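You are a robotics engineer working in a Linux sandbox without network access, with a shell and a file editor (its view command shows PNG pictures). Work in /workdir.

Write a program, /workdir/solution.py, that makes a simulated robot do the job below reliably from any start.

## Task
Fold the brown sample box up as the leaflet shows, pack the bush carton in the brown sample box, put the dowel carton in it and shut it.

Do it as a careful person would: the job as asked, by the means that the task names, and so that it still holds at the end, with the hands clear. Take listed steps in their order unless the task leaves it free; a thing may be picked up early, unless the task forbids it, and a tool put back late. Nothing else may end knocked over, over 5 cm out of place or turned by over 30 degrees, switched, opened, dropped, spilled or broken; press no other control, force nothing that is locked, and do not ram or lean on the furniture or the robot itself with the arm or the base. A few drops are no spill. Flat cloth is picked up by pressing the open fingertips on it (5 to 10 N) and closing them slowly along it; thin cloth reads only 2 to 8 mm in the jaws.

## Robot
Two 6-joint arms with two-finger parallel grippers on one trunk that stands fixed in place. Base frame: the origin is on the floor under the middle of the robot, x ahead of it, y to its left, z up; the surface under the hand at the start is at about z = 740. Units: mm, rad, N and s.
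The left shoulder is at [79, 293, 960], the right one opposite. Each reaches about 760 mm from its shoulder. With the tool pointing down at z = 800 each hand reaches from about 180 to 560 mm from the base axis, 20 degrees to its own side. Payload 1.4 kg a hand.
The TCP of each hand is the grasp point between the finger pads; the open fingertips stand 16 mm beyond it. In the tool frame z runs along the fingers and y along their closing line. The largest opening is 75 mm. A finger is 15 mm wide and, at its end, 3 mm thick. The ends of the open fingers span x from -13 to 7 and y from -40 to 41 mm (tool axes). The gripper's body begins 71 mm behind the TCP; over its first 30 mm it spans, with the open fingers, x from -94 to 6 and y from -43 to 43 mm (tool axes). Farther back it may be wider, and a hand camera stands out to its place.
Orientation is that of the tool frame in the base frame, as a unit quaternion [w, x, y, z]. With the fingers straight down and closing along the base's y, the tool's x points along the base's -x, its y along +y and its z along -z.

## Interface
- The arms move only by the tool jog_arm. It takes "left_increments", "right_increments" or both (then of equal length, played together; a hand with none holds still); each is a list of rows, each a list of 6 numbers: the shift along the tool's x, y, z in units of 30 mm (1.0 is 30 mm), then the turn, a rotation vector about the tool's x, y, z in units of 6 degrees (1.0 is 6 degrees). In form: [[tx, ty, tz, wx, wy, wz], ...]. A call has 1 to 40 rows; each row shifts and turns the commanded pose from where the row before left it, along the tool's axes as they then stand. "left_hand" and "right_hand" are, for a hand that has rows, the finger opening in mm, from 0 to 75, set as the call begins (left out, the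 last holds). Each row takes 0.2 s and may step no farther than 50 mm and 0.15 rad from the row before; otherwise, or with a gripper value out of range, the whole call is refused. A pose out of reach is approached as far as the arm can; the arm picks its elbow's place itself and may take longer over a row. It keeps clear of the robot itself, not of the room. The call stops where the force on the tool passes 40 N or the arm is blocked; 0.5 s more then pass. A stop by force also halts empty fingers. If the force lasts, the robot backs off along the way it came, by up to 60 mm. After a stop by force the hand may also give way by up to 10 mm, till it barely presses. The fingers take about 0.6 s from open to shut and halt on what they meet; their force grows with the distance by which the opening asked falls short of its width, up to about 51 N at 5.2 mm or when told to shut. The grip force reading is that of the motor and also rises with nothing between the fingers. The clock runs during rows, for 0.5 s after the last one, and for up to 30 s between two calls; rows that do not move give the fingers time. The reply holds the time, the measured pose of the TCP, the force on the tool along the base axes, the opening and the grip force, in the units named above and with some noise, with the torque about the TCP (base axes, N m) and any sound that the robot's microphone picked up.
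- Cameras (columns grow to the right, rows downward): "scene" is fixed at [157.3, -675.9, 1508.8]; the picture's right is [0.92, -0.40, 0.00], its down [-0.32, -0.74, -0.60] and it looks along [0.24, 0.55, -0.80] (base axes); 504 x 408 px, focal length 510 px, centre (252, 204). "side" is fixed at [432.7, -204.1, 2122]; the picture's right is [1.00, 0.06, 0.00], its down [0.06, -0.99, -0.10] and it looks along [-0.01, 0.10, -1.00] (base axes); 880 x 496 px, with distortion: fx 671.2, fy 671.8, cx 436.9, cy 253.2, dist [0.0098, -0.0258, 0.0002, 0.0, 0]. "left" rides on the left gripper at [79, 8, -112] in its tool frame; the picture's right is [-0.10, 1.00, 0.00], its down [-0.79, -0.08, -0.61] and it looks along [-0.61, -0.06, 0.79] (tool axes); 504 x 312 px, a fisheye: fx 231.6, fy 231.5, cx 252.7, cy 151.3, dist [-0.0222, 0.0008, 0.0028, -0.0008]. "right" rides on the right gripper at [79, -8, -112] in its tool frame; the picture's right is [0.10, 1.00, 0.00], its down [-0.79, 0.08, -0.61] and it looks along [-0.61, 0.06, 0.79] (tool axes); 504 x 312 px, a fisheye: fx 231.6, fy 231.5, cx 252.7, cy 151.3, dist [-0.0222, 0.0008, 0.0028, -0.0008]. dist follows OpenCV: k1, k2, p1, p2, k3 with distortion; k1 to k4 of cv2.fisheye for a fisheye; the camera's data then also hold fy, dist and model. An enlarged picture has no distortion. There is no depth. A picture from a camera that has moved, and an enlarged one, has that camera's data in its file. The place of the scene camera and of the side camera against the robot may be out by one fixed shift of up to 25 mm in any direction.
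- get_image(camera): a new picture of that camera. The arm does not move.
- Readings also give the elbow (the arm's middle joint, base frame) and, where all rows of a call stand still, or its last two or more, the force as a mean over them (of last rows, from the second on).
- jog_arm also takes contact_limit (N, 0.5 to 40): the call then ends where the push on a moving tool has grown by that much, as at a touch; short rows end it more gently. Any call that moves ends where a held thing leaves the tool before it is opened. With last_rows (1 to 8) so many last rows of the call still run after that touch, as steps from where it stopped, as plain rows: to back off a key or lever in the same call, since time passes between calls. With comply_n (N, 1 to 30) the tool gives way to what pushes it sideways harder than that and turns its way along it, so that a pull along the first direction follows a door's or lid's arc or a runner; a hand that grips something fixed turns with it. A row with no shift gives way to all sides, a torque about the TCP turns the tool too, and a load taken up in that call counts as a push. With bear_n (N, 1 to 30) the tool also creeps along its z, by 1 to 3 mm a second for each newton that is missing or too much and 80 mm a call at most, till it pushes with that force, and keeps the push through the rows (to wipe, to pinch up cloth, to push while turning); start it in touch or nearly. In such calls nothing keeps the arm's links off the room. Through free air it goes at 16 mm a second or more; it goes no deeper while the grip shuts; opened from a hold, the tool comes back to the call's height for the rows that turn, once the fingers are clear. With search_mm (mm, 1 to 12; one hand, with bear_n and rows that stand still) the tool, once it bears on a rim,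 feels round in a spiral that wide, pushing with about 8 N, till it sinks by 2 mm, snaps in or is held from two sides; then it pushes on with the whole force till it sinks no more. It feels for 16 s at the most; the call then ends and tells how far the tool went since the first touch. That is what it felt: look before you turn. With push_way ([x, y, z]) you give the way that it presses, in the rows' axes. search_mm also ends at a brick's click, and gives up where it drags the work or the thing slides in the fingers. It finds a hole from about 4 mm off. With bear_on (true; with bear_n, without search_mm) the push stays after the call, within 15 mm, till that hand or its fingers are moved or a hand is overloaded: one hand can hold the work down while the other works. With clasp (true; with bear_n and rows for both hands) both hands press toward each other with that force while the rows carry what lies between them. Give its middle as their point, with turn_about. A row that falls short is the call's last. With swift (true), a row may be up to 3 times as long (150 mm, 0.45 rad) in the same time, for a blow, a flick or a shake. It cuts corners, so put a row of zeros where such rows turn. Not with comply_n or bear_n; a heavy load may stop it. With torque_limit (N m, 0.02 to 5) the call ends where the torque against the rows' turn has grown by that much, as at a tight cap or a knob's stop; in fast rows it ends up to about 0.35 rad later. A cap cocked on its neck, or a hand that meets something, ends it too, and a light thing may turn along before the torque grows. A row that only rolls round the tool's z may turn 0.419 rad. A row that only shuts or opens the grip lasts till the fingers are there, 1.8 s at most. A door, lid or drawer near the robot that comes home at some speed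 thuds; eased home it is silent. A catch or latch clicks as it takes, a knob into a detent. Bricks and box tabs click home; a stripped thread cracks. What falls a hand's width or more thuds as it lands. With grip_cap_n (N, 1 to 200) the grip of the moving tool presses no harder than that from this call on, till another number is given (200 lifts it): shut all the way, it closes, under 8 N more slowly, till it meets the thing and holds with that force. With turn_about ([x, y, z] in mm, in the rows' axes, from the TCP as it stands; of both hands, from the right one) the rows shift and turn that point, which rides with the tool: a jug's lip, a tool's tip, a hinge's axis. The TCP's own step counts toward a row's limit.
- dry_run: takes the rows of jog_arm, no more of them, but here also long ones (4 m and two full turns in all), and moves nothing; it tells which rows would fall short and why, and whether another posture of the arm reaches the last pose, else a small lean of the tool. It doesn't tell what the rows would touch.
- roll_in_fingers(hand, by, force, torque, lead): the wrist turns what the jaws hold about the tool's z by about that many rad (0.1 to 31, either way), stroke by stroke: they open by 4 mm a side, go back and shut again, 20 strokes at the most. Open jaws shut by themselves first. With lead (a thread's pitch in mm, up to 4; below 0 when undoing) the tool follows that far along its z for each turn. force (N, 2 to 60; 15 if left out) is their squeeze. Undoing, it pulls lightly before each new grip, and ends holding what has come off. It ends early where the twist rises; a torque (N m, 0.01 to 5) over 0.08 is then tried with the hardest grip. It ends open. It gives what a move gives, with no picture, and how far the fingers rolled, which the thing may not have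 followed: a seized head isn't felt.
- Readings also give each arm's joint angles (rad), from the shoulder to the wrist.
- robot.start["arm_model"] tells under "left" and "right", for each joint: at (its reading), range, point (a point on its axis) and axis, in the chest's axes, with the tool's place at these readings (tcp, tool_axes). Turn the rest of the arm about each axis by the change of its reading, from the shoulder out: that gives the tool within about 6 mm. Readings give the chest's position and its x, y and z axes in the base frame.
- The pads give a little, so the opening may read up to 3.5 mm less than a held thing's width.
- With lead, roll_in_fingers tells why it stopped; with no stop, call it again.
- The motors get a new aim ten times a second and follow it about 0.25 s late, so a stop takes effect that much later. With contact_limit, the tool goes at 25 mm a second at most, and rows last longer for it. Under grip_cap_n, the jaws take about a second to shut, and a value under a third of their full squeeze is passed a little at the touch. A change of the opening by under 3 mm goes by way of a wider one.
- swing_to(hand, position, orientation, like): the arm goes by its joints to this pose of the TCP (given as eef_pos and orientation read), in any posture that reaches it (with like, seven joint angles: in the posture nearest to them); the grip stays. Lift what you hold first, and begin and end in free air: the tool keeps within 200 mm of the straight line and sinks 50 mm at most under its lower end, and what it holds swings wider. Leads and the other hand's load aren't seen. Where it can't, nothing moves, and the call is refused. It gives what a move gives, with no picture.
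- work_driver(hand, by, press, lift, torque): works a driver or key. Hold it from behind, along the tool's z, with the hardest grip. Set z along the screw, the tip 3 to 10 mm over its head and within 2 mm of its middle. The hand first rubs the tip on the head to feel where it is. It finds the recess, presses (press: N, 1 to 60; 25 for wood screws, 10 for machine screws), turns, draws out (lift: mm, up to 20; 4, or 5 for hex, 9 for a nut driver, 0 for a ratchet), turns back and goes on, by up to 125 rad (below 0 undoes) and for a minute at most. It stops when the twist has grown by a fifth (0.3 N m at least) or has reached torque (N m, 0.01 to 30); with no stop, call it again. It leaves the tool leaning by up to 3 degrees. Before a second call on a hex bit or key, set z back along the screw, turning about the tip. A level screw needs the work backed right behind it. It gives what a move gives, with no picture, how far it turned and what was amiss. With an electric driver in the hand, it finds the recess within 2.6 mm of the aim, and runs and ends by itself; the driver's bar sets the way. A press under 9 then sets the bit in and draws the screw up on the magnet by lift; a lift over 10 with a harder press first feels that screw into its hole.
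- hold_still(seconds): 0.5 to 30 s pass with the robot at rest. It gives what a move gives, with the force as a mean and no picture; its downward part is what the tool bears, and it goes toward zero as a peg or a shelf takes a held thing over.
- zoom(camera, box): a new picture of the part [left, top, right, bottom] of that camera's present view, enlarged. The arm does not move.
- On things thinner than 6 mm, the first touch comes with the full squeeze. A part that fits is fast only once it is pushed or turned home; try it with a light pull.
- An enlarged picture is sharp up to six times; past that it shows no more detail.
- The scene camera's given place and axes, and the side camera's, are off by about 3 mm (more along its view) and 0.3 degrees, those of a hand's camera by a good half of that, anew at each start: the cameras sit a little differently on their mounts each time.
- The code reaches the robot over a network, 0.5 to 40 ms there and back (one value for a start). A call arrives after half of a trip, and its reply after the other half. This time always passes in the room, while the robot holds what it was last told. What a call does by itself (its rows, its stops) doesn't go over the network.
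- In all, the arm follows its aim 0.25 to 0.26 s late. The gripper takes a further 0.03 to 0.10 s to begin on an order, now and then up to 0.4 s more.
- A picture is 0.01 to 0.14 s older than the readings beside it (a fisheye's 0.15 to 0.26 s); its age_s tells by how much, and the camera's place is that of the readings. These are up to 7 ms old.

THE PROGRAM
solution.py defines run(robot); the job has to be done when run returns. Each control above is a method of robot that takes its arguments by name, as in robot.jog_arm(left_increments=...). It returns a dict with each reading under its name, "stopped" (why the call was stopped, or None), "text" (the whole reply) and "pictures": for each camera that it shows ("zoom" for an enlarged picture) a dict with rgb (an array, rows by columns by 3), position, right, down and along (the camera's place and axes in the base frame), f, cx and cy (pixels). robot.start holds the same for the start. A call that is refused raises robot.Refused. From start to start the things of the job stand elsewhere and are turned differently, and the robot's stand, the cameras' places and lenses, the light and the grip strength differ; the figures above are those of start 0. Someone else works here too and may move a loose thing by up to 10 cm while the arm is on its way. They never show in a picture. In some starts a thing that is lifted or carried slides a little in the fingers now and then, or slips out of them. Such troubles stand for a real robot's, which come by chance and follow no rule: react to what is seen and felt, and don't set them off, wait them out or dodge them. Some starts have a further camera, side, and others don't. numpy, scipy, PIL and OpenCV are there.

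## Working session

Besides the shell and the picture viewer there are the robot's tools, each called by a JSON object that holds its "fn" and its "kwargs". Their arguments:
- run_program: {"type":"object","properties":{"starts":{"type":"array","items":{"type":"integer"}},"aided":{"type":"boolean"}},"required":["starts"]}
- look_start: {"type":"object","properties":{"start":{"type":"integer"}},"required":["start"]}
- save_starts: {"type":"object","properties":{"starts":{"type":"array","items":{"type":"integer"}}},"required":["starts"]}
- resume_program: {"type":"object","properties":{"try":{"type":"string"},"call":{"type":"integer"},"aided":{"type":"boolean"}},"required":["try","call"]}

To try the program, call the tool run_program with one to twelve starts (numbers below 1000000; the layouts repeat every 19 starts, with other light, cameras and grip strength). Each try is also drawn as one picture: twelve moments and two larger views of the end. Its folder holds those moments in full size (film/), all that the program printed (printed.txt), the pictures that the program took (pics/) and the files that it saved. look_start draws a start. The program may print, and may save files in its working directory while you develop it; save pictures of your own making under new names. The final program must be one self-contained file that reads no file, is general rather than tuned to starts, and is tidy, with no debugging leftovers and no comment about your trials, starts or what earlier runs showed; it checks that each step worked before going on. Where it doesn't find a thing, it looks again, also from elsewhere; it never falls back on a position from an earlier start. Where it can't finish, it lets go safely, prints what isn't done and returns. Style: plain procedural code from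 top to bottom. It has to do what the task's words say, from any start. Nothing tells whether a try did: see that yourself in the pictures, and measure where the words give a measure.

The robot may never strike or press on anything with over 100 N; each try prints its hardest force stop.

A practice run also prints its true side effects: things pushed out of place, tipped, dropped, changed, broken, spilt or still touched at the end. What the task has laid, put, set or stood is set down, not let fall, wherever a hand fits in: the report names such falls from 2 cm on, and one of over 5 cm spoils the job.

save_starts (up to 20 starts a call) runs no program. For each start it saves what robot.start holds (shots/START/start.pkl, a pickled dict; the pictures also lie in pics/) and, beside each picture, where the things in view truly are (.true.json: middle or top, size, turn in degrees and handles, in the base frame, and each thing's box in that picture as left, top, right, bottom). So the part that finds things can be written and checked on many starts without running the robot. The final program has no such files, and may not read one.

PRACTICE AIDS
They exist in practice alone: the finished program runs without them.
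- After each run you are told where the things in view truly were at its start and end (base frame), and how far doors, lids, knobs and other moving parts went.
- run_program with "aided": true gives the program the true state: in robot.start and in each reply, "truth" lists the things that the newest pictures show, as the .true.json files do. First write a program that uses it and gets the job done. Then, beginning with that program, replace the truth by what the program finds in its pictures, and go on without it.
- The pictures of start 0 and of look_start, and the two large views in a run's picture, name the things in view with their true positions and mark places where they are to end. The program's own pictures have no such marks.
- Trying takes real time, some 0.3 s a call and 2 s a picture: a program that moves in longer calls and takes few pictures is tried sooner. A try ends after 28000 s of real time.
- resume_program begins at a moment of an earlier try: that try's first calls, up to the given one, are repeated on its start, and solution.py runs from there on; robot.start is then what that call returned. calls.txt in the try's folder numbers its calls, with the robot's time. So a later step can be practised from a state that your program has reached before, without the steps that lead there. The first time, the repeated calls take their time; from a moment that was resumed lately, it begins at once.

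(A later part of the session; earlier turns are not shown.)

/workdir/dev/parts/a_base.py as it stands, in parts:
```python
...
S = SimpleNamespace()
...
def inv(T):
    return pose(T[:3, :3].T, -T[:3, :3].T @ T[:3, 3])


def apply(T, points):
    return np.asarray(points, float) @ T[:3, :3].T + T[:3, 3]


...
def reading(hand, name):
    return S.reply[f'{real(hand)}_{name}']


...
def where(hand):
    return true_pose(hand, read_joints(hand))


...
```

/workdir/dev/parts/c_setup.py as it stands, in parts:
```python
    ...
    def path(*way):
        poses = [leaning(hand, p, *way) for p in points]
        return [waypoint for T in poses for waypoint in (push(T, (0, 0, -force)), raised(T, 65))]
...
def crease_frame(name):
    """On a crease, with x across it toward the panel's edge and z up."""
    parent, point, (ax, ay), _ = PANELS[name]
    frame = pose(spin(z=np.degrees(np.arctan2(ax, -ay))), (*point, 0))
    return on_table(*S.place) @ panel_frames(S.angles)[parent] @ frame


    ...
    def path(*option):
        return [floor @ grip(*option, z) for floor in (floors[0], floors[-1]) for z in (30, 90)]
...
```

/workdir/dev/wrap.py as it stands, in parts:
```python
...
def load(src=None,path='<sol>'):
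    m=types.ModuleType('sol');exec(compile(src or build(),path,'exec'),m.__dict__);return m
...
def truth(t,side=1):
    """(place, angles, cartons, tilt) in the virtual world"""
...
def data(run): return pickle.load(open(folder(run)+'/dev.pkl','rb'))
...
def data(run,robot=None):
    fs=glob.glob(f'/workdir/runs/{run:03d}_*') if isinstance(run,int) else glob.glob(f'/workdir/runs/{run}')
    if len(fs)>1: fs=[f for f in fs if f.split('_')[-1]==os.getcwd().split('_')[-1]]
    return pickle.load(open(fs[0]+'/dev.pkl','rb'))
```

```bash
cd /workdir; cat > /tmp/lf.py <<'E'
import sys;sys.path.insert(0,'/workdir/dev');import wrap,numpy as np
np.set_printoptions(suppress=True,linewidth=200,precision=0)
m=wrap.load();S=m.S
d=wrap.data(sys.argv[1]);name=sys.argv[4]
for e in d['log']:
    if int(sys.argv[2])<=e['n']<=int(sys.argv[3]) and e['name']=='jog_arm':
        r=e['r'];vars(S).update(d['hist'][e['n']]);S.reply=r;p,an,c,t=wrap.truth(r.get('truth'),S.side)
        h='right';w=m.reading(h,'width');T=m.inv(m.crease_frame(name))@m.where(h)
        tips=m.apply(T,[(0,w/2,16),(0,-w/2,16)]);tips=tips[np.argsort(tips[:,0])]
        F=m.crease_frame(name)[:3,:3].T@m.reading(h,'force')
        print(e['n'],[s for s in e['stack'] if s not in('attempt','play','move','call')][-1][:5],p,f'{an.get(name,np.nan):.0f}','in',tips[0],'out',tips[1,::2],'w',round(w),'g',round(m.reading(h,'gripper_force')),'F',F,(r['stopped'] or '')[28:60])
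E
python3 /tmp/lf.py 097_start131 75 102 'far side'; python3 /tmp/lf.py 097_start131 237 254 'near side'; echo; python3 /tmp/lf.py 088_start74 60 130 'far side' | grep -v "trave\|bend" | head -14
```

```text
75 trave [329. -58. 185.] 0 in [ -4. -31.  76.] out [60. 76.] w 64 g 0 F [3. 1. 0.] 
76 lift [329. -58. 185.] 0 in [ -5. -31.   9.] out [59.  6.] w 64 g 0 F [-1. -1.  0.] 
77 lift [329. -58. 185.] 0 in [ -4. -29.   6.] out [60.  3.] w 64 g 0 F [-1.  1.  7.] 
78 lift [329. -58. 185.] 0 in [ -4. -27.   3.] out [59. -1.] w 64 g 0 F [-4. -2. 16.] 
79 finge [329. -58. 185.] 0 in [  2. -27.   2.] out [59. -0.] w 56 g 0 F [-1. -1. 15.] 
80 finge [330. -58. 185.] 0 in [  5. -27.   2.] out [59. -0.] w 54 g 1 F [ 1.  1. 15.] 
81 finge [330. -58. 185.] 0 in [  6. -27.   2.] out [57. -0.] w 51 g 4 F [ 2.  1. 16.] 
82 lift [330. -58. 185.] 2 in [  4. -24.   1.] out [55.  0.] w 51 g 3 F [-0.  0. 19.] 
83 lift [330. -58. 185.] 7 in [ -0. -24.   0.] out [48.  3.] w 49 g 13 F [10.  3. 17.] 
84 lift [330. -58. 185.] 14 in [ -2. -24.  -0.] out [45.  9.] w 49 g 13 F [ 8.  3. 20.] 
85 lift [330. -58. 185.] 0 in [ -2. -25.  -1.] out [40. 16.] w 46 g 0 F [ 3.  2. 16.] 
86 lift [328. -58. 185.] 0 in [  2. -25.   6.] out [64. 37.] w 69 g 0 F [2. 1. 5.] 
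87 lift [327. -59. 185.] 0 in [-19. -31.  80.] out [51. 81.] w 70 g 0 F [-7. -4. -0.] 
88 trave [327. -59. 185.] 0 in [  7. -30.  86.] out [82. 86.] w 75 g 0 F [ 0.  1. -1.] 
90 trave [327. -59. 185.] 0 in [ -4. -32.  76.] out [61. 76.] w 65 g 0 F [1. 2. 0.] 
91 lift [327. -59. 185.] 0 in [ -4. -31.  10.] out [61.  7.] w 65 g 0 F [-2. -1. -1.] 
92 lift [327. -59. 185.] 0 in [ -3. -29.   5.] out [62.  3.] w 65 g 0 F [-6. -4.  6.] 
93 lift [327. -59. 185.] 0 in [ -3. -28.   2.] out [61. -1.] w 65 g 0 F [ 2.  3. 16.] 
94 finge [330. -58. 185.] 0 in [  2. -27.   2.] out [59. -1.] w 56 g 0 F [-3. -1. 15.] 
95 finge [331. -58. 185.] 0 in [  4. -27.   2.] out [58. -1.] w 54 g 3 F [-2. -1. 15.] 
96 finge [331. -58. 185.] 0 in [  6. -27.   2.] out [57. -0.] w 51 g 6 F [-0. -0. 15.] 
97 lift [330. -58. 185.] 2 in [  3. -25.   1.] out [54.  0.] w 51 g 6 F [-1. -1. 19.] 
98 lift [330. -58. 185.] 8 in [ -0. -24.  -0.] out [48.  3.] w 49 g 9 F [ 8.  2. 18.] 
99 lift [321. -61. 185.] 0 in [ -8. -27.  -1.] out [34.  6.] w 43 g 0 F [ 2. -0. 19.] 
100 lift [318. -61. 185.] 0 in [ -4. -28.   5.] out [63. 23.] w 70 g 0 F [ 1. -2.  4.] 
101 lift [318. -62. 185.] 0 in [-25. -30.  78.] out [45. 78.] w 70 g 0 F [-5. -2. -0.] 
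102 trave [318. -62. 185.] 0 in [  7. -29.  85.] out [81. 85.] w 75 g 0 F [ 1.  1. -0.] 
237 trave [394. -21. 175.] 17 in [-2. 63. 75.] out [60. 76.] w 63 g 0 F [ 0. -1. -0.] 
238 lift [394. -21. 175.] 17 in [-6. 60. 13.] out [57. 11.] w 63 g 0 F [ 0.  0. -0.] 
239 lift [394. -21. 175.] 17 in [-4. 62.  6.] out [59.  3.] w 63 g 0 F [-0. -3.  8.] 
240 lift [394. -21. 175.] 17 in [-2. 60.  3.] out [60.  1.] w 62 g 0 F [-4. -4. 20.] 
241 finge [392. -21. 175.] 17 in [ 1. 60.  3.] out [56.  1.] w 55 g 4 F [-1. -3. 16.] 
242 lift [392. -21. 175.] 18 in [-0. 61.  3.] out [55.  1.] w 55 g 4 F [ 1. -0. 18.] 
243 lift [393. -21. 175.] 24 in [-1. 63.  3.] out [52.  7.] w 52 g 7 F [ 6.  1. 18.] 
244 lift [393. -21. 175.] 16 in [ 9. 76. 11.] out [56. 20.] w 48 g 0 F [-1. -2.  1.] ): the held thing left the tool;
245 lift [393. -19. 175.] 17 in [ 4. 72.  4.] out [51. 14.] w 49 g 5 F [ 7.  5. 20.] 
246 lift [393. -20. 174.] 29 in [ 4. 73.  6.] out [46. 24.] w 46 g 6 F [ 5.  4. 18.] 
247 lift [393. -20. 174.] 37 in [ 5. 73.  8.] out [42. 31.] w 43 g 7 F [ 8.  7. 16.] 
248 lift [410. -10. 169.] 16 in [-9. 53.  2.] out [24. 27.] w 40 g 0 F [10. 11. 18.] 
250 lift [416.  -8. 167.] 16 in [-7. 46. 13.] out [32. 42.] w 49 g 0 F [ 0. -0.  1.] ): the force on the tool passed 
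251 retre [416.  -8. 167.] 16 in [-8. 45. 12.] out [31. 41.] w 49 g 0 F [0. 0. 1.] 
252 finge [416.  -8. 167.] 16 in [-13.  46.   9.] out [35. 44.] w 60 g 0 F [ 0. -0.  2.] 
253 retre [431.  -1. 165.] 16 in [-96.  12.  66.] out [-42.  90.] w 60 g 0 F [ 1.  0. -3.] 
254 trave [431.  -1. 165.] 16 in [ 7. 48. 86.] out [81. 86.] w 74 g 0 F [-2. -2.  0.] 

85 lift [329. -56. 184.] 0 in [ -5. -30.  11.] out [59.  8.] w 64 g 0 F [ 2.  1. -1.] 
86 lift [329. -56. 184.] 0 in [ -4. -29.   3.] out [60.  0.] w 64 g 0 F [4. 4. 7.] 
87 lift [329. -56. 184.] 0 in [ -5. -28.  -0.] out [59. -3.] w 64 g 0 F [-2. -2. 16.] 
88 finge [330. -56. 184.] 0 in [ -0. -28.  -1.] out [56. -3.] w 57 g 5 F [ 2.  2. 16.] 
89 lift [330. -56. 184.] 2 in [ -2. -25.  -1.] out [55. -2.] w 57 g 5 F [ 4.  3. 19.] 
90 lift [330. -56. 184.] 8 in [ -7. -25.  -3.] out [49.  1.] w 56 g 14 F [ 8.  3. 18.] 
91 lift [329. -56. 184.] 16 in [ -9. -24.  -3.] out [46.  7.] w 56 g 12 F [ 9.  2. 18.] 
92 lift [329. -56. 184.] 27 in [ -9. -25.  -4.] out [42. 17.] w 55 g 7 F [ 4.  2. 16.] 
93 lift [326. -56. 184.] 5 in [ -4. -26.  -2.] out [38. 23.] w 49 g 0 F [ 1.  2. 15.] 
94 lift [326. -56. 184.] 6 in [ -1. -27.   3.] out [57. 42.] w 70 g 0 F [1. 2. 3.] 
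95 lift [319. -58. 184.] 6 in [-22. -29.  81.] out [48. 81.] w 70 g 0 F [-6. -4.  0.] 
99 slide [319. -58. 184.] nan in [-102. -228.   -0.] out [-102.   -0.] w 0 g 42 F [-0. -0.  9.] 
100 slide [337. -44. 180.] nan in [ -94. -208.    0.] out [-94.   0.] w 0 g 42 F [-2. -5.  6.] 
101 slide [338. -43. 181.] nan in [ -95. -208.    0.] out [-95.   0.] w 0 g 42 F [ 0. -1.  7.] 
```

```bash
cd /workdir; ls; ls dev dev/parts dev/keep; wc -l dev/parts/*.py solution.py; cmp solution.py dev/keep/solution_096.py && echo same
```

```text
__pycache__
dev
pics
runs
shots
solution.py
start0
dev:
__pycache__
ang.py
cal0.pkl
cal1.py
cal2.py
cal_0.pkl
coll.pkl
coll.py
cov.py
ed.py
fric.py
full.py
geo.py
keep
kin.py
le.py
lib.py
lifts.py
lt.py
m.py
mc.py
mc2.py
mock.py
mock2.py
mock3.py
off.py
ops.py
ord.py
ortho0.py
parts
reach.py
reach2.py
relook.py
sh.py
sheet.py
show.py
sl.py
st.py
t1.py
t2.py
t3.py
t4.py
t5.py
t6.py
t7.py
t_ear.py
tr.py
true_poses.npy
um.py
v
vis0.py
viz.py
wrap.py

dev/keep:
parts_075
parts_080
parts_082
parts_087
parts_088
parts_089
parts_093
parts_096
solution_076.py
solution_082.py
solution_089.py
solution_094.py
solution_096.py

dev/parts:
a_base.py
b_vision.py
c_setup.py
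d_fold.py
e_shut.py
z_run.py
   445 dev/parts/a_base.py
   259 dev/parts/b_vision.py
   426 dev/parts/c_setup.py
   332 dev/parts/d_fold.py
   232 dev/parts/e_shut.py
    41 dev/parts/z_run.py
  1745 solution.py
  3480 total
same
```

```bash
cd /workdir/dev; cat parts/c_setup.py
```

```text
# ---------------------------------------------------------------- getting ready

# Views of the whole table, the left hand's mirrored for the right: x, y, z, turn, pitch, roll.
SURVEY = ((290, 200, 990, 0, 0, 0), (290, 200, 990, 0, -30, 0), (350, 170, 900, 45, -10, 20))
SURVEY_MORE = ((330, 330, 990, 0, -15, -10), (300, 150, 980, -30, 15, 0), (380, 200, 960, 25, -20, 0))
# Views of the blank at its first station, for both hands alike: x, z, turn, pitch, roll.
CLOSE_VIEWS = ((300, 880, 0, -5, 0), (310, 830, 50, -15, 0), (350, 815, 45, 10, -22), (370, 810, 0, -35, 0),
               (350, 815, -50, 10, 22), (310, 830, -45, -15, -10))
# Places of the box (x, y, yaw) that keep the work within reach and clear of the robot and the leaflet.
FAR_SIDE_STATION = (335, -35, 180)
NEAR_SIDE_STATION = (392, -25, 175)
FRONT_STATION = (362, -25, 177)
NEAR_WING_STATION = (392, -25, 178)
LID_STATION = (372, -8, 177)
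PARKING_Y = 250


def rest(*hands):
    """Out of the other hand's way."""
    travel({hand: pose(facing(180), (280, 330, 930) if hand == 'left' else (280, -380, 990)) for hand in hands})


def retreat():
    """Let go of the box and draw both hands back, the higher one first. A carton stays in the fingers."""
    for hand in sorted(HANDS, key=lambda hand: -read_pose(hand)[2, 3]):
        for drawn_back in (50, 0):
            restart(hand)
            T, aside = S.goal[hand][0], pose(p=(0, 30 if hand == 'left' else -30, 0))
            try:
                if T[2, 3] > TABLE + 150:
                    move({hand: aside @ T}, slack=100)
                    break
                if reading(hand, 'width') > 1.2 and not holding(hand):
                    fingers(hand, max(reading(hand, 'width'), 60), FULL_GRIP)
                T = T @ pose(p=(0, 0, -drawn_back))
                move({hand: [T, raised(T, 30), aside @ raised(T, 110 - drawn_back)]}, slack=100)
                break
            except RuntimeError as trouble:
                print(f'could not draw back: {trouble}')
                restart(hand)


def attempt(action, *arguments):
    """Do something; if the robot stops or cannot reach, draw back and return False."""
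    try:
        outcome = action(*arguments)
        return outcome is None or bool(outcome)
    except (RuntimeError, ValueError, S.robot.Refused) as trouble:
        print(f'{action.__name__}: {trouble}')
        retreat()
        return False


def survey(x, y, z, turn, pitch, roll):
    z = max(z, 1000) if S.angles['back'] > 10 else z
    travel({hand: pose(facing(180 - s * turn, pitch, s * roll), (x, s * y, z)) for hand, s in zip(HANDS, (1, -1))},
           {hand: 75 for hand in HANDS}, still=1)
    return [snap(hand) for hand in HANDS]


def sightings(views, place):
    """The views to which the flat blank fits well, with the camera about as high as the arm tells."""
    found = [(view, *sighting(view, search(view, place, {}, 70, (0, -6, 6)))) for view in views]
    return [(view, camera, weights) for view, camera, weights, count in found if count > 70
            and agreement(view, inv(camera), {}) > 0.8 and abs(TABLE + camera[2, 3] - eye(view)[2, 3]) < 25]


def fewest(found):
    """The number of sightings of the hand that has fewer."""
    return min(sum(view.hand == hand for view, *_ in found) for hand in HANDS)


def find_blank():
    """Find the flat blank, choose the hands' parts, and calibrate the arms on it for a first time."""
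    for view_pose in SURVEY + SURVEY_MORE:
        found = []
        for view in survey(*view_pose):
            for yaw in (0, 180):
                place = search(view, np.array([400, 0, yaw]), {}, 450, range(-90, 90, 5))
                found.append((sighting(view, place)[2], *place))
        count, x, y, yaw = max(found)
        if count > 150:
            break
    else:
        return False
    if np.cos(np.radians(yaw)) > 0:
        load_arms(-1)
        y, yaw = -y, 180 - yaw
    place = np.array([x, y, yaw % 360])
    views = [view for view_pose in SURVEY for view in survey(*view_pose)]
    found = sightings(views, place)
    for view_pose in SURVEY_MORE:
        if fewest(found) < 3:
            found += sightings(survey(*view_pose), place)
    S.sets = [(place, found)]
    S.place = calibrate(S.sets)
    S.cartons = {name: seen_from_afar(views, name) for name in CARTONS}
    return True


def seen_from_afar(views, name):
    for misfit in (0.015, 0.05):
        for view in views:
            place = find_carton(view, name, np.array([450, 100 * S.side]), 420, misfit)
            if place is not None:
                return place
    return None


def seek_carton(name):
    """Look for a carton all over the table."""
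    for view_pose in SURVEY + SURVEY_MORE:
        place = seen_from_afar(survey(*view_pose), name)
        if place is not None:
            S.cartons[name] = place
            return
    raise RuntimeError(f'the {name} carton is not to be seen')


def over_carton(place, way, height):
    azimuth, pitch = way
    return on_table(*place) @ at(facing(azimuth, pitch), (0, 0, height))


def way_to_carry(hand, places, pitches):
    """How to hold a carton so that the hand reaches all of these places, and the margin."""
    return choose(hand, lambda *way: [over_carton(place, way, z) for place in places for z in (3, 80)],
                  [(azimuth, pitch) for pitch in pitches for azimuth in (0, 180)], 3, alone=True)


def way_to_press(hand, points, force, ways=None):
    """The lean and twist with which the fingertips can press on all of these points, and the margin."""
    def path(*way):
        poses = [leaning(hand, p, *way) for p in points]
        return [waypoint for T in poses for waypoint in (push(T, (0, 0, -force)), raised(T, 65))]
    return choose(hand, path, ways or product((15, 0, 30, -15, 40, 50, 60), (0, 75, -75)), alone=True)


def see_carton(hand, name, hover):
    """Look at the carton from this pose; if it is not there, look all over. True if it lay where expected."""
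    expected, second = S.cartons[name], hover @ pose(spin(y=12), (-20, 0, -50))
    for T, misfit in ((hover, 0.015), (second if margin(hand, second, alone=True) > 0 else raised(hover, 15), 0.04)):
        travel({hand: T}, {hand: 75}, still=1)
        place = find_carton(snap(hand), name, expected, 170, misfit)
        if place is not None:
            break
    else:
        seek_carton(name)
        return False
    place[2] += 180 * round((expected[2] - place[2]) / 180)
    S.cartons[name] = place
    return np.linalg.norm((place - expected)[:2]) < 25 and abs((place - expected)[2]) < 20


def slide(goals, ways, force, steps):
    """Press closed fingertips on things and slide them; goals(t) gives each hand's point for t from 0 to 1."""
    def tips(t):
        return {hand: leaning(hand, point, *ways[hand]) for hand, point in goals(t).items()}
    down = np.array([0, 0, -force])
    travel({hand: raised(T, 55) for hand, T in tips(0).items()}, {hand: 0 for hand in ways})
    move({hand: [raised(T, 6), push(T, down)] for hand, T in tips(0).items()}, step=12)
    landing = {hand: apply(where(hand), TIP) - point for hand, point in goals(0).items()}
    for times in (np.arange(1, steps + 1) / steps, (1, 1), (1, 1)):
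        left = {hand: (point + landing[hand] - apply(where(hand), TIP)) * (1, 1, 0) for hand, point in goals(1).items()}
        if max(map(np.linalg.norm, left.values())) < 4:
            break
        move({hand: [push(tips(t)[hand], down + 0.4 * force * d / max(np.linalg.norm(d), 6)) for t in times]
              for hand, d in left.items()}, step=50)
    move({hand: [push(T, down / 3), raised(T, 15), raised(T, 70)] for hand, T in tips(1).items()})


def slide_carton(hand, name, shift):
    p, shift = np.r_[S.cartons[name][:2], TABLE + 16], np.r_[shift, 0]
    way, spare = way_to_press(hand, [p, p + shift], 5)
    if spare < -5:
        seek_carton(name)
        raise RuntimeError(f'the {name} carton is out of reach')
    if see_carton(hand, name, raised(leaning(hand, p, *way), 60)):
        p[:2] = S.cartons[name][:2]
        slide(lambda t: {hand: p + t * shift}, {hand: way}, 5, int(np.linalg.norm(shift) / 14) + 2)
        S.cartons[name][:2] += shift[:2]


def bring_in_reach(hand, name):
    """Slide a carton toward the hand's shoulder, or outward if it lies too near the robot."""
    p = S.cartons[name][:2]
    inward = (S.arm[hand].points[0][:2] - p) * max(0.05, 1 - 420 / span(hand, (*p, 0)))
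    slide_carton(hand, name, inward if p[0] > 300 else (340 - p[0], 0))


def holding(hand):
    """Whether a carton that was taken up is still in the fingers."""
    if S.held[hand] and abs(reading(hand, 'width') - CARTONS[S.held[hand]][1] + 1) > 4:
        S.held[hand] = None
    return bool(S.held[hand])


def pick(hand, name, way, floor=0):
    """Take the carton up from where it lies. False if it had moved or is not in the fingers.
    If something kept a finger from getting down beside it, it is slid along for the next try."""
    if not see_carton(hand, name, over_carton(S.cartons[name], way, 75)):
        return False
    place, width = S.cartons[name], CARTONS[name][1]
    room = 16 if floor else 30
    move({hand: [over_carton(place, way, 65), over_carton(place, way, 30),
                 push(over_carton(place, way, floor + 2), (0, 0, -2))]}, {hand: width + room}, step=18)
    z = apply(where(hand), TIP)[2] - TABLE
    move({hand: over_carton(place, way, min(z, floor + 6) + 3)}, {hand: width - 9}, step=2, still=3)
    S.held[hand], S.taken = name, (way, floor)
    if holding(hand):
        move({hand: over_carton(place, way, 85 if floor else 30)}, step=12)
    if not holding(hand):
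        move({hand: over_carton(place, way, 85)}, {hand: width + room})
        if z > 7 and not floor:
            along = on_table(*place)[:2, 0]
            slide_carton(hand, name, along * np.copysign(60, along @ ((400, PARKING_Y) - place[:2])))
    return holding(hand)


def set_down(hand, name, place, way, floor=0):
    """Lower the held carton until it bears on what is under it, and let go."""
    low = over_carton(place, way, floor + 4)
    move({hand: [raised(low, 10), push(low, (0, 0, -2))]}, step=12)
    if apply(where(hand), TIP)[2] > TABLE + floor + 17:
        raise RuntimeError(f'the {name} carton does not go down')
    move({hand: raised(low, 1)}, {hand: CARTONS[name][1] + 14}, still=1)
    S.held[hand], S.cartons[name] = None, np.array(place, float)
    move({hand: raised(low, 85)})


def parked(place):
    """Clear of the blank at all of its stations, and in the left hand's easy reach."""
    half = 43 * abs(np.sin(np.radians(place[2]))) + 24 * abs(np.cos(np.radians(place[2])))
    return place[1] - half > max(PARKING_Y, blank_top()) - 32 and place[0] > 280 and span('left', (*place[:2], 0)) < 450


def blank_top():
    """A carton at this y or beyond is clear of the blank as it now lies."""
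    corners = np.concatenate([outline for *_, outline in PANELS.values()])
    return apply(on_table(*S.place), np.c_[corners, np.zeros(len(corners))])[:, 1].max() + 55


def move_carton(name):
    """One step toward the parking place. A carton on the right is first put where the left hand gets at it."""
    place, other = S.cartons[name], S.cartons['dowel' if name == 'bush' else 'bush']
    hand = 'left' if place[1] > -60 else 'right'
    slots = [(x, max(PARKING_Y, blank_top()), 0) for x in range(325, 490, 10)] if hand == 'left' else [(285, -15, 90)]
    slot = max(slots, key=lambda slot: min(np.linalg.norm(slot[:2] - other[:2]), 110))
    options = [(way_to_carry(hand, (place, goal), (0, -12, 12)), goal) for goal in (slot, np.add(slot, (0, 0, 180)))]
    (way, spare), slot = max(options, key=lambda option: (min(option[0][1], 3), -abs(option[0][0][1])))
    rest(OTHER[hand])
    if spare < 0:
        bring_in_reach(hand, name)
    elif holding(hand) or pick(hand, name, way):
        travel({hand: over_carton(slot, way, 45)})
        if holding(hand):
            set_down(hand, name, slot, way)
        else:
            seek_carton(name)


def park_cartons():
    """Bring both cartons out of the blank's way, to where the left hand can pack them later."""
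    for _ in range(14):
        for name in CARTONS:
            if S.cartons[name] is None and not attempt(seek_carton, name):
                return False
        waiting = [name for name, place in S.cartons.items() if not parked(place)]
        if not waiting:
            return True
        attempt(move_carton, min(waiting, key=lambda name: S.cartons[name][0]))
    return False


def drag(station):
    """Slide the blank toward a station with both hands, aiming beyond it since the fingertips creep on the card.
    Where one hand cannot get at it, the other brings it nearer first."""
    beyond = np.clip(0.3 * (station - S.place), (-15, -25, -4), (15, 25, 4))
    start, goal = on_table(*S.place), on_table(*station + beyond)

    def best(hand, spots, end):
        options = [(*way_to_press(hand, [apply(box, spot) for box in (start, end)], 8), spot) for spot in spots]
        return max(options, key=lambda option: (min(option[1], 3), -max(abs(option[0][0]), 30)))
    plans = {'left': best('left', [(0, -115, 2), (0, -165, 2), (-55, -115, 2)], goal),
             'right': best('right', [(0, 230, 2), (0, 180, 2), (-55, 180, 2)], goal)}
    for hand, (way, spare, _) in plans.items():
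        if spare < 0 or way[0] > 40:
            goal = on_table(station[0] + 20, station[1] - (80 if hand == 'left' else -10), S.place[2])
            plans = {OTHER[hand]: best(OTHER[hand], [(0, 50, 2), (0, 0, 2), (0, 100, 2)], goal)}
            rest(hand)
            break

    def goals(t):
        box = on_table(*S.place + t * (place_of(goal) - S.place))
        return {hand: apply(box, spot) for hand, (_, _, spot) in plans.items()}
    longest = max(np.linalg.norm(goals(1)[hand] - goals(0)[hand]) for hand in plans)
    slide(goals, {hand: plan[0] for hand, plan in plans.items()}, 8, int(longest / 13) + 2)
    S.place = place_of(goal)


def glance(hand, T, unsure):
    """Look at the box from this pose. An arm that was stretched out first needs time to come to rest."""
    stretched = read_joints(hand)[2] < 0.8
    travel({hand: T}, None if holding(hand) else {hand: 75}, still=1)
    if stretched:
        wait(6)
    return look(hand, *unsure)


def overlook(*unsure):
    """Find the box from high above, with one hand or the other."""
    for hand, y, pitch in (('right', -70, -5), ('left', 120, -5), ('right', -200, -20), ('left', 30, -20)):
        rest(OTHER[hand])
        p = (np.clip(S.place[0] - 50, 270, 380), y, 1000 if S.angles['back'] > 10 else 950)
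        if attempt(glance, hand, pose(facing(homeward(hand, p), pitch), p), unsure):
            return
    raise RuntimeError('the box is not to be seen')


def find_box(hand, T, *unsure):
    """Look at the box from this pose; where that fails, from high above."""
    if not attempt(glance, hand, T, unsure):
        overlook(*unsure)
        rest(OTHER[hand])


def crease_frame(name):
    """On a crease, with x across it toward the panel's edge and z up."""
    parent, point, (ax, ay), _ = PANELS[name]
    frame = pose(spin(z=np.degrees(np.arctan2(ax, -ay))), (*point, 0))
    return on_table(*S.place) @ panel_frames(S.angles)[parent] @ frame


def inner_tip(way, opening):
    lean, _, camera = way
    return np.array([5 if lean > 0 else -8 if lean < 0 else 0, -camera * opening / 2, 16])


def astride(crease, way, roll, opening, x, z, press=0, share=1, shove=0):
    """Fingers closing across a crease and rolled inward, the inner tip at (x, z); share is its part of the press.
    A way is the tool's lean toward its camera, its place along the crease, and the side its camera is on."""
    lean, along, camera = way
    tip = inner_tip(way, opening)
    T = crease @ at(spin(y=-roll) @ facing(90 * camera, -lean), (x, along, z), tip)
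    return push(T, crease[:3, :3] @ (-shove, 0, -press), tip * (1, share, 1))


def pinch_side(hands, sides, spots, floors, force):
    """Pinch a standing side at one of these spots (y), so that the hand can lead the floor through these poses.
    Gives the hand and its pose in the floor's frame, or None for the pose if the fingers missed the side."""
    def grip(name, lean, y, camera, z):
        tilt, way = 90 - S.angles[name], (lean, y * np.sign(PANELS[name][1][0]), camera)
        T, _ = astride(crease_frame(name), way, -min(tilt, 10), 0, 28 * np.tan(np.radians(tilt)), z)
        return inv(floors[0]) @ T

    def path(*option):
        return [floor @ grip(*option, z) for floor in (floors[0], floors[-1]) for z in (30, 90)]
    options = list(product(sides, (0, 15, -15, 30, -30), spots, (1, -1)))
    options.sort(key=lambda option: abs(option[1]))
    plans = {hand: choose(hand, path, options, alone=True) for hand in hands}
    hand = max(plans, key=lambda hand: min(plans[hand][1], 5))
    option = plans[hand][0]
    rest(OTHER[hand])
    travel({hand: floors[0] @ grip(*option, 90)}, {hand: 52})
    move({hand: floors[0] @ grip(*option, 30)}, step=18)
    fingers(hand, 0, force)
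    if reading(hand, 'width') > 0.8:
        return hand, grip(*option, 30)
    fingers(hand, 0, FULL_GRIP)
    move({hand: floors[0] @ grip(*option, 90)})
    return hand, None


def release_side(hand, floor, grip):
    fingers(hand, 45, FULL_GRIP)
    move({hand: floor @ raised(grip, 60)})


def carry(station, sides, tipped):
    """Slide the box to a station by one of these sides, and roll it on or off its back wall on the way."""
    ends = [(*place, S.angles['back'] * tip) for place, tip in ((S.place, S.angles['tipped']), (station, tipped))]
    floors = [on_table(*place) @ panel_frames({'base': tip})['base'] for *place, tip in np.linspace(*ends, 5)]
    hand, grip = pinch_side(('right', 'left'), sides, (-25,) if S.angles['back'] > 10 else (-25, 25), floors, 20)
    if grip is None:
        return False
    S.angles['tipped'] |= tipped
    move({hand: [floor @ grip for floor in floors[1:]]}, step=10, turn=2.5, still=1)
    S.place, S.angles['tipped'] = np.array(station, float), tipped
    release_side(hand, floors[-1], grip)
    return True


def near_station(station, shift, turn):
    return np.linalg.norm((S.place - station)[:2]) < shift and abs(S.place[2] - station[2]) < turn


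def bring_to(station, shift=12, turn=3, tipped=False):
    """Carry the box by a side that stands within easy reach; failing that, drag it while its front lies flat."""
    def there():
        return near_station(station, shift, turn) and S.angles['tipped'] == tipped
    moved = True
    for _ in range(5):
        if there():
            return True
        sides = [name for name in SIDES if S.angles[name] > 60 and crease_frame(name)[0, 3] < 505]
        by_side = sides and moved or S.angles['inner']
        moved = attempt(carry, station, sides, tipped) if by_side else attempt(drag, station)
        attempt(overlook, *(() if moved else SIDES))
    return there()


def lay_out_blank():
    """Slide the blank in front of the robot, and calibrate the arms on it from close by."""
    if not (attempt(overlook) and bring_to(FAR_SIDE_STATION, 18, 5)):
        return False
    views = []
    for x, z, turn, pitch, roll in CLOSE_VIEWS:
        places = {'left': (x, 100, z), 'right': (x, -215, z)}
        travel({hand: pose(facing(homeward(hand, p) + turn, pitch, roll), p) for hand, p in places.items()},
               {hand: 75 for hand in HANDS}, still=1)
        views += [snap(hand) for hand in HANDS]
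    found = sightings(views, S.place)
    if fewest(found) < 3:
        return False
    S.place = calibrate(S.sets + [(S.place, found)])
    return True
```

```bash
cd /workdir/dev; cat parts/d_fold.py
```

```text
# ---------------------------------------------------------------- folding
# A crease that is held at an angle springs back to about 0.63 * (angle - 10), so each panel is folded too far.

# Panels that are raised from the table. name: (hand, width, places along the crease and sides for the camera)
CREASES = {'far side': ('right', 55.3, ((-30, 1), (-30, -1), (-10, 1), (-10, -1))),
           'near side': ('right', 55.3, ((40, 1), (40, -1), (55, 1), (55, -1))),
           'inner': ('left', 53.7, ((20, 1), (-20, -1), (0, 1), (0, -1))),
           'far wing': ('right', 47.2, ((-220, 1), (-220, -1))),
           'near wing': ('right', 47.2, ((220, 1), (220, -1))),
           'flap': ('right', 46.7, ((35, 1), (-35, -1)))}
# The left hand's way across the front wall's crease; the lean lets the gripper's body bear on the wall.
FRONT_WAY = (-22, 48, 1)


def springs_back_to(angle):
    return 0.63 * (angle - 10)


def needed_for(rest_angle):
    return rest_angle / 0.63 + 10


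def fingertips(hand, crease, way):
    """(x, z) of the inner and of the outer fingertip in the crease's frame."""
    width = reading(hand, 'width')
    return apply(inv(crease) @ where(hand), [inner_tip(way, width), inner_tip(way, -width)])[:, ::2]


def way_across(name, stances, leans=(0, 15, 25, -15)):
    """The tool's lean, its place along the crease and the camera's side, such that these stances are reached."""
    hand, _, places = CREASES[name]
    crease = crease_frame(name)
    return choose(hand, lambda *way: [astride(crease, way, *stance) for stance in stances],
                  [(lean, *place) for lean in leans for place in places])


def lift(name, leans):
    """Squeeze the panel between its edge and a fingertip anchored at the crease, and roll it up about that tip.
    The crease is stiffest at about 15 degrees; there the hand presses hardest, shoves inward and tightens."""
    hand, width, _ = CREASES[name]
    way, _ = way_across(name, [(42, 50, 0, 0, 7), (0, 63, 0, 75), (0, 60, 0, 0, 18), (25, 50, 0, 0, 11)], leans)
    crease, angle = crease_frame(name), S.angles[name]
    extent = width * np.cos(np.radians(angle))

    def stance(*numbers):
        return astride(crease, way, *numbers)

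    def both_down(x, z, press=0, share=0):
        return stance(-np.degrees(2.5 / extent), extent + 9, x, z, press, share)
    travel({hand: stance(0, extent + 9, -4, 75)[0]}, {hand: extent + 9})
    move({hand: both_down(-4, 9)}, step=15, still=1)
    trim(hand)
    move({hand: [both_down(-4, 3), both_down(-4, 2, 4)]}, step=3)
    x, z = fingertips(hand, crease, way)[0]
    move({hand: both_down(x, z, 17, 0.6)})
    for opening in extent + 1 - 3.2 * np.arange(4):
        fingers(hand, opening)
        if reading(hand, 'gripper_force') > 4:
            break
    x = fingertips(hand, crease, way)[0, 0]
    for roll, press, shove, squeeze in ((0, 20, 1, 0), (6, 20, 4, 12), (14, 20, 4, 12), (25, 17.5, 3, 11),
                                        (33, 14, 2, 9), (42, 11, 1, 6)):
        if reading(hand, 'gripper_force') < squeeze:
            opening, x = opening - 3.2, x + 1
        move({hand: stance(roll, opening + 2, x, z, press, 1, shove)}, {hand: opening}, turn=3.5)
        reached = roll + np.degrees(np.arccos(min(1, (reading(hand, 'width') + 2) / width))) - 6
        slipped = angle < 15 and roll > 10 and reading(hand, 'gripper_force') < 1.5
        if slipped or reached > 78:
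            break
    if not slipped:
        wait(3)
    x = fingertips(hand, crease, way)[0, 0]
    move({hand: stance(roll, 70, x - 5, 2.5, 4)}, {hand: 70}, still=1)
    S.bias[hand] = np.zeros(6)
    move({hand: [stance(roll, 70, x - 5, 8), stance(0.7 * roll, 70, x - 13, 20), stance(0, 70, x - 17, 80)]})
    S.angles[name] = max(angle, springs_back_to(reached))


def bend(name, most):
    """Pinch the half-raised panel upright, and roll it on over the crease as far as the arm can."""
    hand, width, _ = CREASES[name]
    crease, extent = crease_frame(name), width * np.cos(np.radians(S.angles[name]))

    def pinch(roll, depth, press=0):
        return roll, 0, -depth * np.sin(np.radians(roll)), 1.5 + depth * np.cos(np.radians(roll)), press
    for roll in most - np.arange(0, 20, 5):
        way, spare = way_across(name, [pinch(roll, 17, 6), (0, 0, extent / 2, 80), pinch(0, 15, 2),
                                       pinch(roll / 2, 16, 3)])
        if spare > -8:
            break

    def stance(*numbers):
        return astride(crease, way, *numbers)
    travel({hand: stance(0, 0, extent / 2 + 1, 82)[0]}, {hand: extent + 22})
    move({hand: stance(0, 0, extent / 2 + 1, 16.5)}, step=15)
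    move({hand: stance(*pinch(0, 15, 2))}, {hand: 0}, 15, step=5, still=4)
    move({hand: [stance(*pinch(roll / 2, 16, 3)), stance(*pinch(roll, 17, 6))]}, {hand: 0}, 25, turn=4.5)
    wait(7)
    S.angles[name] = max(S.angles[name], springs_back_to(85 + roll))
    back = min(S.angles[name] - 87, -3)
    move({hand: stance(*pinch(max(back, -15), 16, 1))}, turn=6)
    fingers(hand, 45 - back, FULL_GRIP)
    move({hand: stance(0, 0, -back / 2, 85)})


def flatten(name, angle):
    """Anchor one fingertip well inside a standing panel, and close the other finger down on it."""
    hand, width, _ = CREASES[name]
    crease, x = crease_frame(name), -width - 8
    way, _ = way_across(name, [(8, 75, x, 80), (8, 75, x, 2, 12), (30, 60, x, 2, 12)])

    def stance(*numbers):
        return astride(crease, way, *numbers)
    travel({hand: stance(6, 75, x + 12, 80)[0]}, {hand: 75})
    move({hand: [stance(6, 75, x + 12, 30), stance(8, 75, x, 10), stance(8, 75, x, 2, 12)]}, step=15)
    for roll, opening in ((10, width + 18), (13, width + 13), (21, width + 9)):
        move({hand: stance(roll, opening, x - 2, 2, 12)}, {hand: opening}, turn=4.5)
    for opening in (width + 5, width - 5, 35, 30, 25, 21, 17, 13):
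        move({hand: stance(30, opening, x - 3, 2, 12)}, {hand: opening}, turn=4.5)
        inner, outer = fingertips(hand, crease, way)
        if np.degrees(np.arctan2(outer[1] - inner[1] + 3, outer[0])) > angle - 2:
            break
    wait(7)
    S.angles[name] = max(S.angles[name], springs_back_to(angle))
    for opening in (opening + 12, opening / 2 + 43, 75):
        move({hand: stance(30, opening, x + 2, 2, 8)}, {hand: opening})
    move({hand: [stance(15, 75, x + 5, 8), stance(6, 75, x + 14, 30), stance(0, 75, x + 16, 85)]}, step=15)


def inspect(name):
    """Look at a panel from the side on which its edge stands out against the table."""
    hand = CREASES[name][0]
    stance = (0, 0, 45 if S.angles[name] < 55 else -35, 90)
    way, _ = way_across(name, [stance, (0, 60, 0, 0, 14)])
    find_box(hand, astride(crease_frame(name), way, *stance)[0], name)


def raise_panel(name, station, wanted, roll=0, least=None):
    """Work on a panel until it rests at the wanted angle, or at the least where flattening gains no more.
    roll is how far the hand may lie over."""
    rest(OTHER[CREASES[name][0]])
    aim, leans, smooth, tipped = 90, (0, 15, -15, 25), True, PANELS[name][0] == 'lid'
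    for _ in range(36):
        if tipped and not S.angles['tipped']:
            if not (raise_back() and bring_to(station, tipped=True)):
                return False
            rest('left')
        if not attempt(inspect, name) or S.angles['tipped'] != tipped:
            continue
        angle = S.angles[name]
        if angle >= wanted:
            return True
        if not near_station(station, 20 if smooth else 12, 5):
            bring_to(station, tipped=tipped)
            rest(OTHER[CREASES[name][0]])
            smooth = True
        elif angle < 30 or not roll:
            smooth = attempt(lift, name, leans)
            leans = leans if S.angles[name] > angle + 8 else leans[1:] + leans[:1]
        elif angle < 66:
            smooth = attempt(bend, name, roll)
        else:
            smooth = attempt(flatten, name, needed_for(aim))
            aim, wanted = min(aim + 2, 96), max(wanted - 1.5, least)
    return False


def fold_sides():
    return (raise_panel('far side', FAR_SIDE_STATION, 82, 55, 77) and bring_to(NEAR_SIDE_STATION)
            and raise_panel('near side', NEAR_SIDE_STATION, 82, 45, 77))


def hold_down(hand, T, force):
    """Press the blank on the table with the closed fingertips."""
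    travel({hand: raised(T, 70)}, {hand: 0})
    move({hand: [raised(T, 8), push(T, (0, 0, -force))]}, step=20)


def lift_off(hand):
    T = S.goal[hand][0]
    move({hand: [raised(T, 4), raised(T, 70)]})


def fold_ear(hand, name, angle):
    """Fork the ear from above and twist it round its upright crease."""
    side = PANELS[name][0]
    outward, end = np.sign(PANELS[name][3].mean(0))
    box, start, standing = on_table(*S.place), S.angles[name], S.angles[side]

    def fork(way, ear, wall=85, up=0):
        camera, pitch = way
        x, z = np.array([0, end * camera, 0]), np.array([-outward, 0, 0])
        R = spin(x=end * max(0, 20 - ear)) @ spin(z=outward * end * pitch) @ np.array([x, np.cross(z, x), z]).T
        frame = box @ panel_frames({side: wall, name: ear})[name]
        return raised(frame @ at(R, (outward * 120.8, end * (116.8 + 1.5 * camera), 1.5)), up)

    def path(*way):
        return [fork(way, start, standing, 64)] + [fork(way, a) for a in np.linspace(start, angle, 6)]
    way, _ = choose(hand, path, [(-1, 0), (1, 20), (-1, 15), (1, 30), (-1, -15), (1, 10), (-1, 30), (1, 40)])
    travel({hand: fork(way, start, standing, 64)}, {hand: 36})
    move({hand: fork(way, start, standing)}, step=20)
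    fingers(hand, 4)
    move({hand: [fork(way, a) for a in np.linspace(start + 10, angle, 10)]})
    wait(7)
    S.angles[name] = springs_back_to(angle)
    move({hand: [fork(way, a) for a in np.linspace(angle - 10, S.angles[name], 5)]}, {hand: 12})
    fingers(hand, 20)
    move({hand: fork(way, S.angles[name], up=64)})


def look_along(hand, y, z, *unsure):
    """Look at the box from over its middle line, from the hand's own end."""
    find_box(hand, on_table(*S.place) @ at(facing(90 if hand == 'right' else -90), (0, y, z)), *unsure)


def fold_ear_pair(end, hand, spot, angle):
    """Fold both ears at one end, while the other hand holds the blank at a spot near its other end."""
    holder, names = OTHER[hand], [f'near {end} ear', f'far {end} ear']

    def fold(name):
        p = apply(on_table(*S.place), spot)
        way, _ = way_to_press(holder, [p], 12, product((32, 22), (0, 35, -35)))
        hold_down(holder, leaning(holder, p, *way), 12)
        fold_ear(hand, name, angle)
        lift_off(holder)
    rest(holder)
    for _ in range(7):
        if not attempt(look_along, hand, -110 * np.sign(spot[1]), 105, *names, *SIDES):
            continue
        waiting = [name for name in names if S.angles[name] < 65]
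        if not waiting:
            return True
        if near_station(FRONT_STATION, 20, 5):
            attempt(fold, waiting[0])
        else:
            bring_to(FRONT_STATION)
    return False


def fold_ears():
    """The inner wall gets its first crease in between, while the front ears are still out of the way."""
    return (bring_to(FRONT_STATION) and fold_ear_pair('back', 'right', (0, -170, 2), 155)
            and raise_panel('inner', FRONT_STATION, 26) and fold_ear_pair('front', 'left', (0, 220, 2), 140))


def at_front(*numbers):
    return astride(crease_frame('front'), FRONT_WAY, *numbers)


def sweep_front():
    """Raise the front wall: first by the inner wall that stands up at its end, then from underneath."""
    def sweep(*spots):
        move({'left': [at_front(roll, 0, x, z, 0, 1, shove) for roll, x, z, shove in spots]}, step=12)
    sweep((-30, 132, 7, 0), (-32, 106, 7, 0), (-42, 98, 6, 0), (-42, 78, 6, 1), (-42, 68, 30, 1), (-40, 50, 52, 1),
          (-38, 33, 58, 1.5))
    wait(4)
    sweep((-42, 70, 50, 0), (-42, 90, 25, 0), (-42, 85, 7, 0), (-42, 60, 7, 0), (-42, 46, 24, 1), (-40, 31, 38, 1),
          (-34, 14, 43, 1.5), (-28, 2, 43, 2))
    wait(6)


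def cage_front():
    """Fork the front wall and fold the inner wall down over the ears. False if it got away.
    It takes two strokes: a fresh crease would pull the front wall inward and so swing the ears into its way."""
    def fork(roll):
        return at_front(-roll, 43, 8.5 - roll / 8 - 43 * np.cos(np.radians(roll)), 42 + 43 * np.sin(np.radians(roll)))
    move({'left': [at_front(-24, 0, 3, 60, 0, 1, 1), at_front(-20, 0, 0, 73, 0, 1, 1), at_front(-15, 0, -14, 80)]},
         step=10)
    move({'left': at_front(-15, 60, -14, 80)}, {'left': 60}, step=10, still=1)
    move({'left': at_front(-45, 60, -17, 80)}, turn=5)
    move({'left': fork(50)}, {'left': 43}, step=4)
    move({'left': [fork(roll) for roll in (36, 24, 12, 0)]}, turn=4)
    wait(6)
    move({'left': [fork(roll) for roll in (12, 24, 40)]}, turn=4, still=2)
    move({'left': [fork(roll) for roll in (24, 12, 0)]}, turn=4)
    for press in (4, 8, 12, 16):
        move({'left': at_front(0, 43, -37, 24, press)}, step=8, still=1)
        x, z = fingertips('left', crease_frame('front'), FRONT_WAY)[0]
        if x > -26 or z < 43:
            break
    return x < -26 and z < 54


def lock_front():
    """Squeeze the two walls together, and rock the tabs into their slots with the gripper's body on the wall."""
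    def bear(force, roll=0):
        return push(at_front(roll, 10, -8.5, 15)[0], (0, 0, -force), (-90, 0, -71))
    for opening in (33, 30, 27, 27, 27):
        move({'left': at_front(0, 10, -8.5, 13, 4)}, {'left': 0}, step=8, still=4)
        if not 12 < reading('left', 'width') < 32:
            break
        move({'left': at_front(0, opening, 3 - opening, 12, 4)}, {'left': opening}, step=8, still=2)
    heard = ''
    for _ in range(3 if 6 < reading('left', 'width') < 12 else 0):
        move({'left': bear(0)}, {'left': 7.5}, still=3)
        move({'left': bear(20)}, still=4)
        for roll in (4, -3, 6, -3, 0):
            move({'left': bear(20, roll)}, turn=3, still=2)
            heard += S.reply['text']
        move({'left': bear(20)}, {'left': 16}, still=4)
        heard += S.reply['text']
        move({'left': bear(0)})
        heard += S.reply['text']
        if heard.count('click') >= 2:
            return True
    return False


def roll_front():
    """Roll the front wall over the ears while the right hand holds the floor down. True if both tabs clicked."""
    travel({'left': at_front(-30, 0, 137, 70)[0]}, {'left': 0})
    hold_down('right', on_table(*S.place) @ at(facing(90, -42), (0, 45, 2)), 14)
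    sweep_front()
    caged = cage_front()
    locked = caged and lock_front()
    move({'left': at_front(0, 60, -45, 14 if caged else 60)}, {'left': 60}, still=2)
    move({'left': at_front(-15, 60, -45, 135)})
    lift_off('right')
    return locked


def fold_front():
    for _ in range(4):
        if bring_to(FRONT_STATION, 20, 5) and attempt(roll_front):
            S.angles.update({'near side': 89, 'far side': 89, 'near front ear': 90, 'far front ear': 90,
                             'front': 90, 'top': 80, 'inner': 100})
        else:
            S.angles.update(front=50, top=2, inner=48)
        rest('right')
        if attempt(look_along, 'left', -110, 125, 'front') and S.angles['front'] > 82:
            return True
    return False
```

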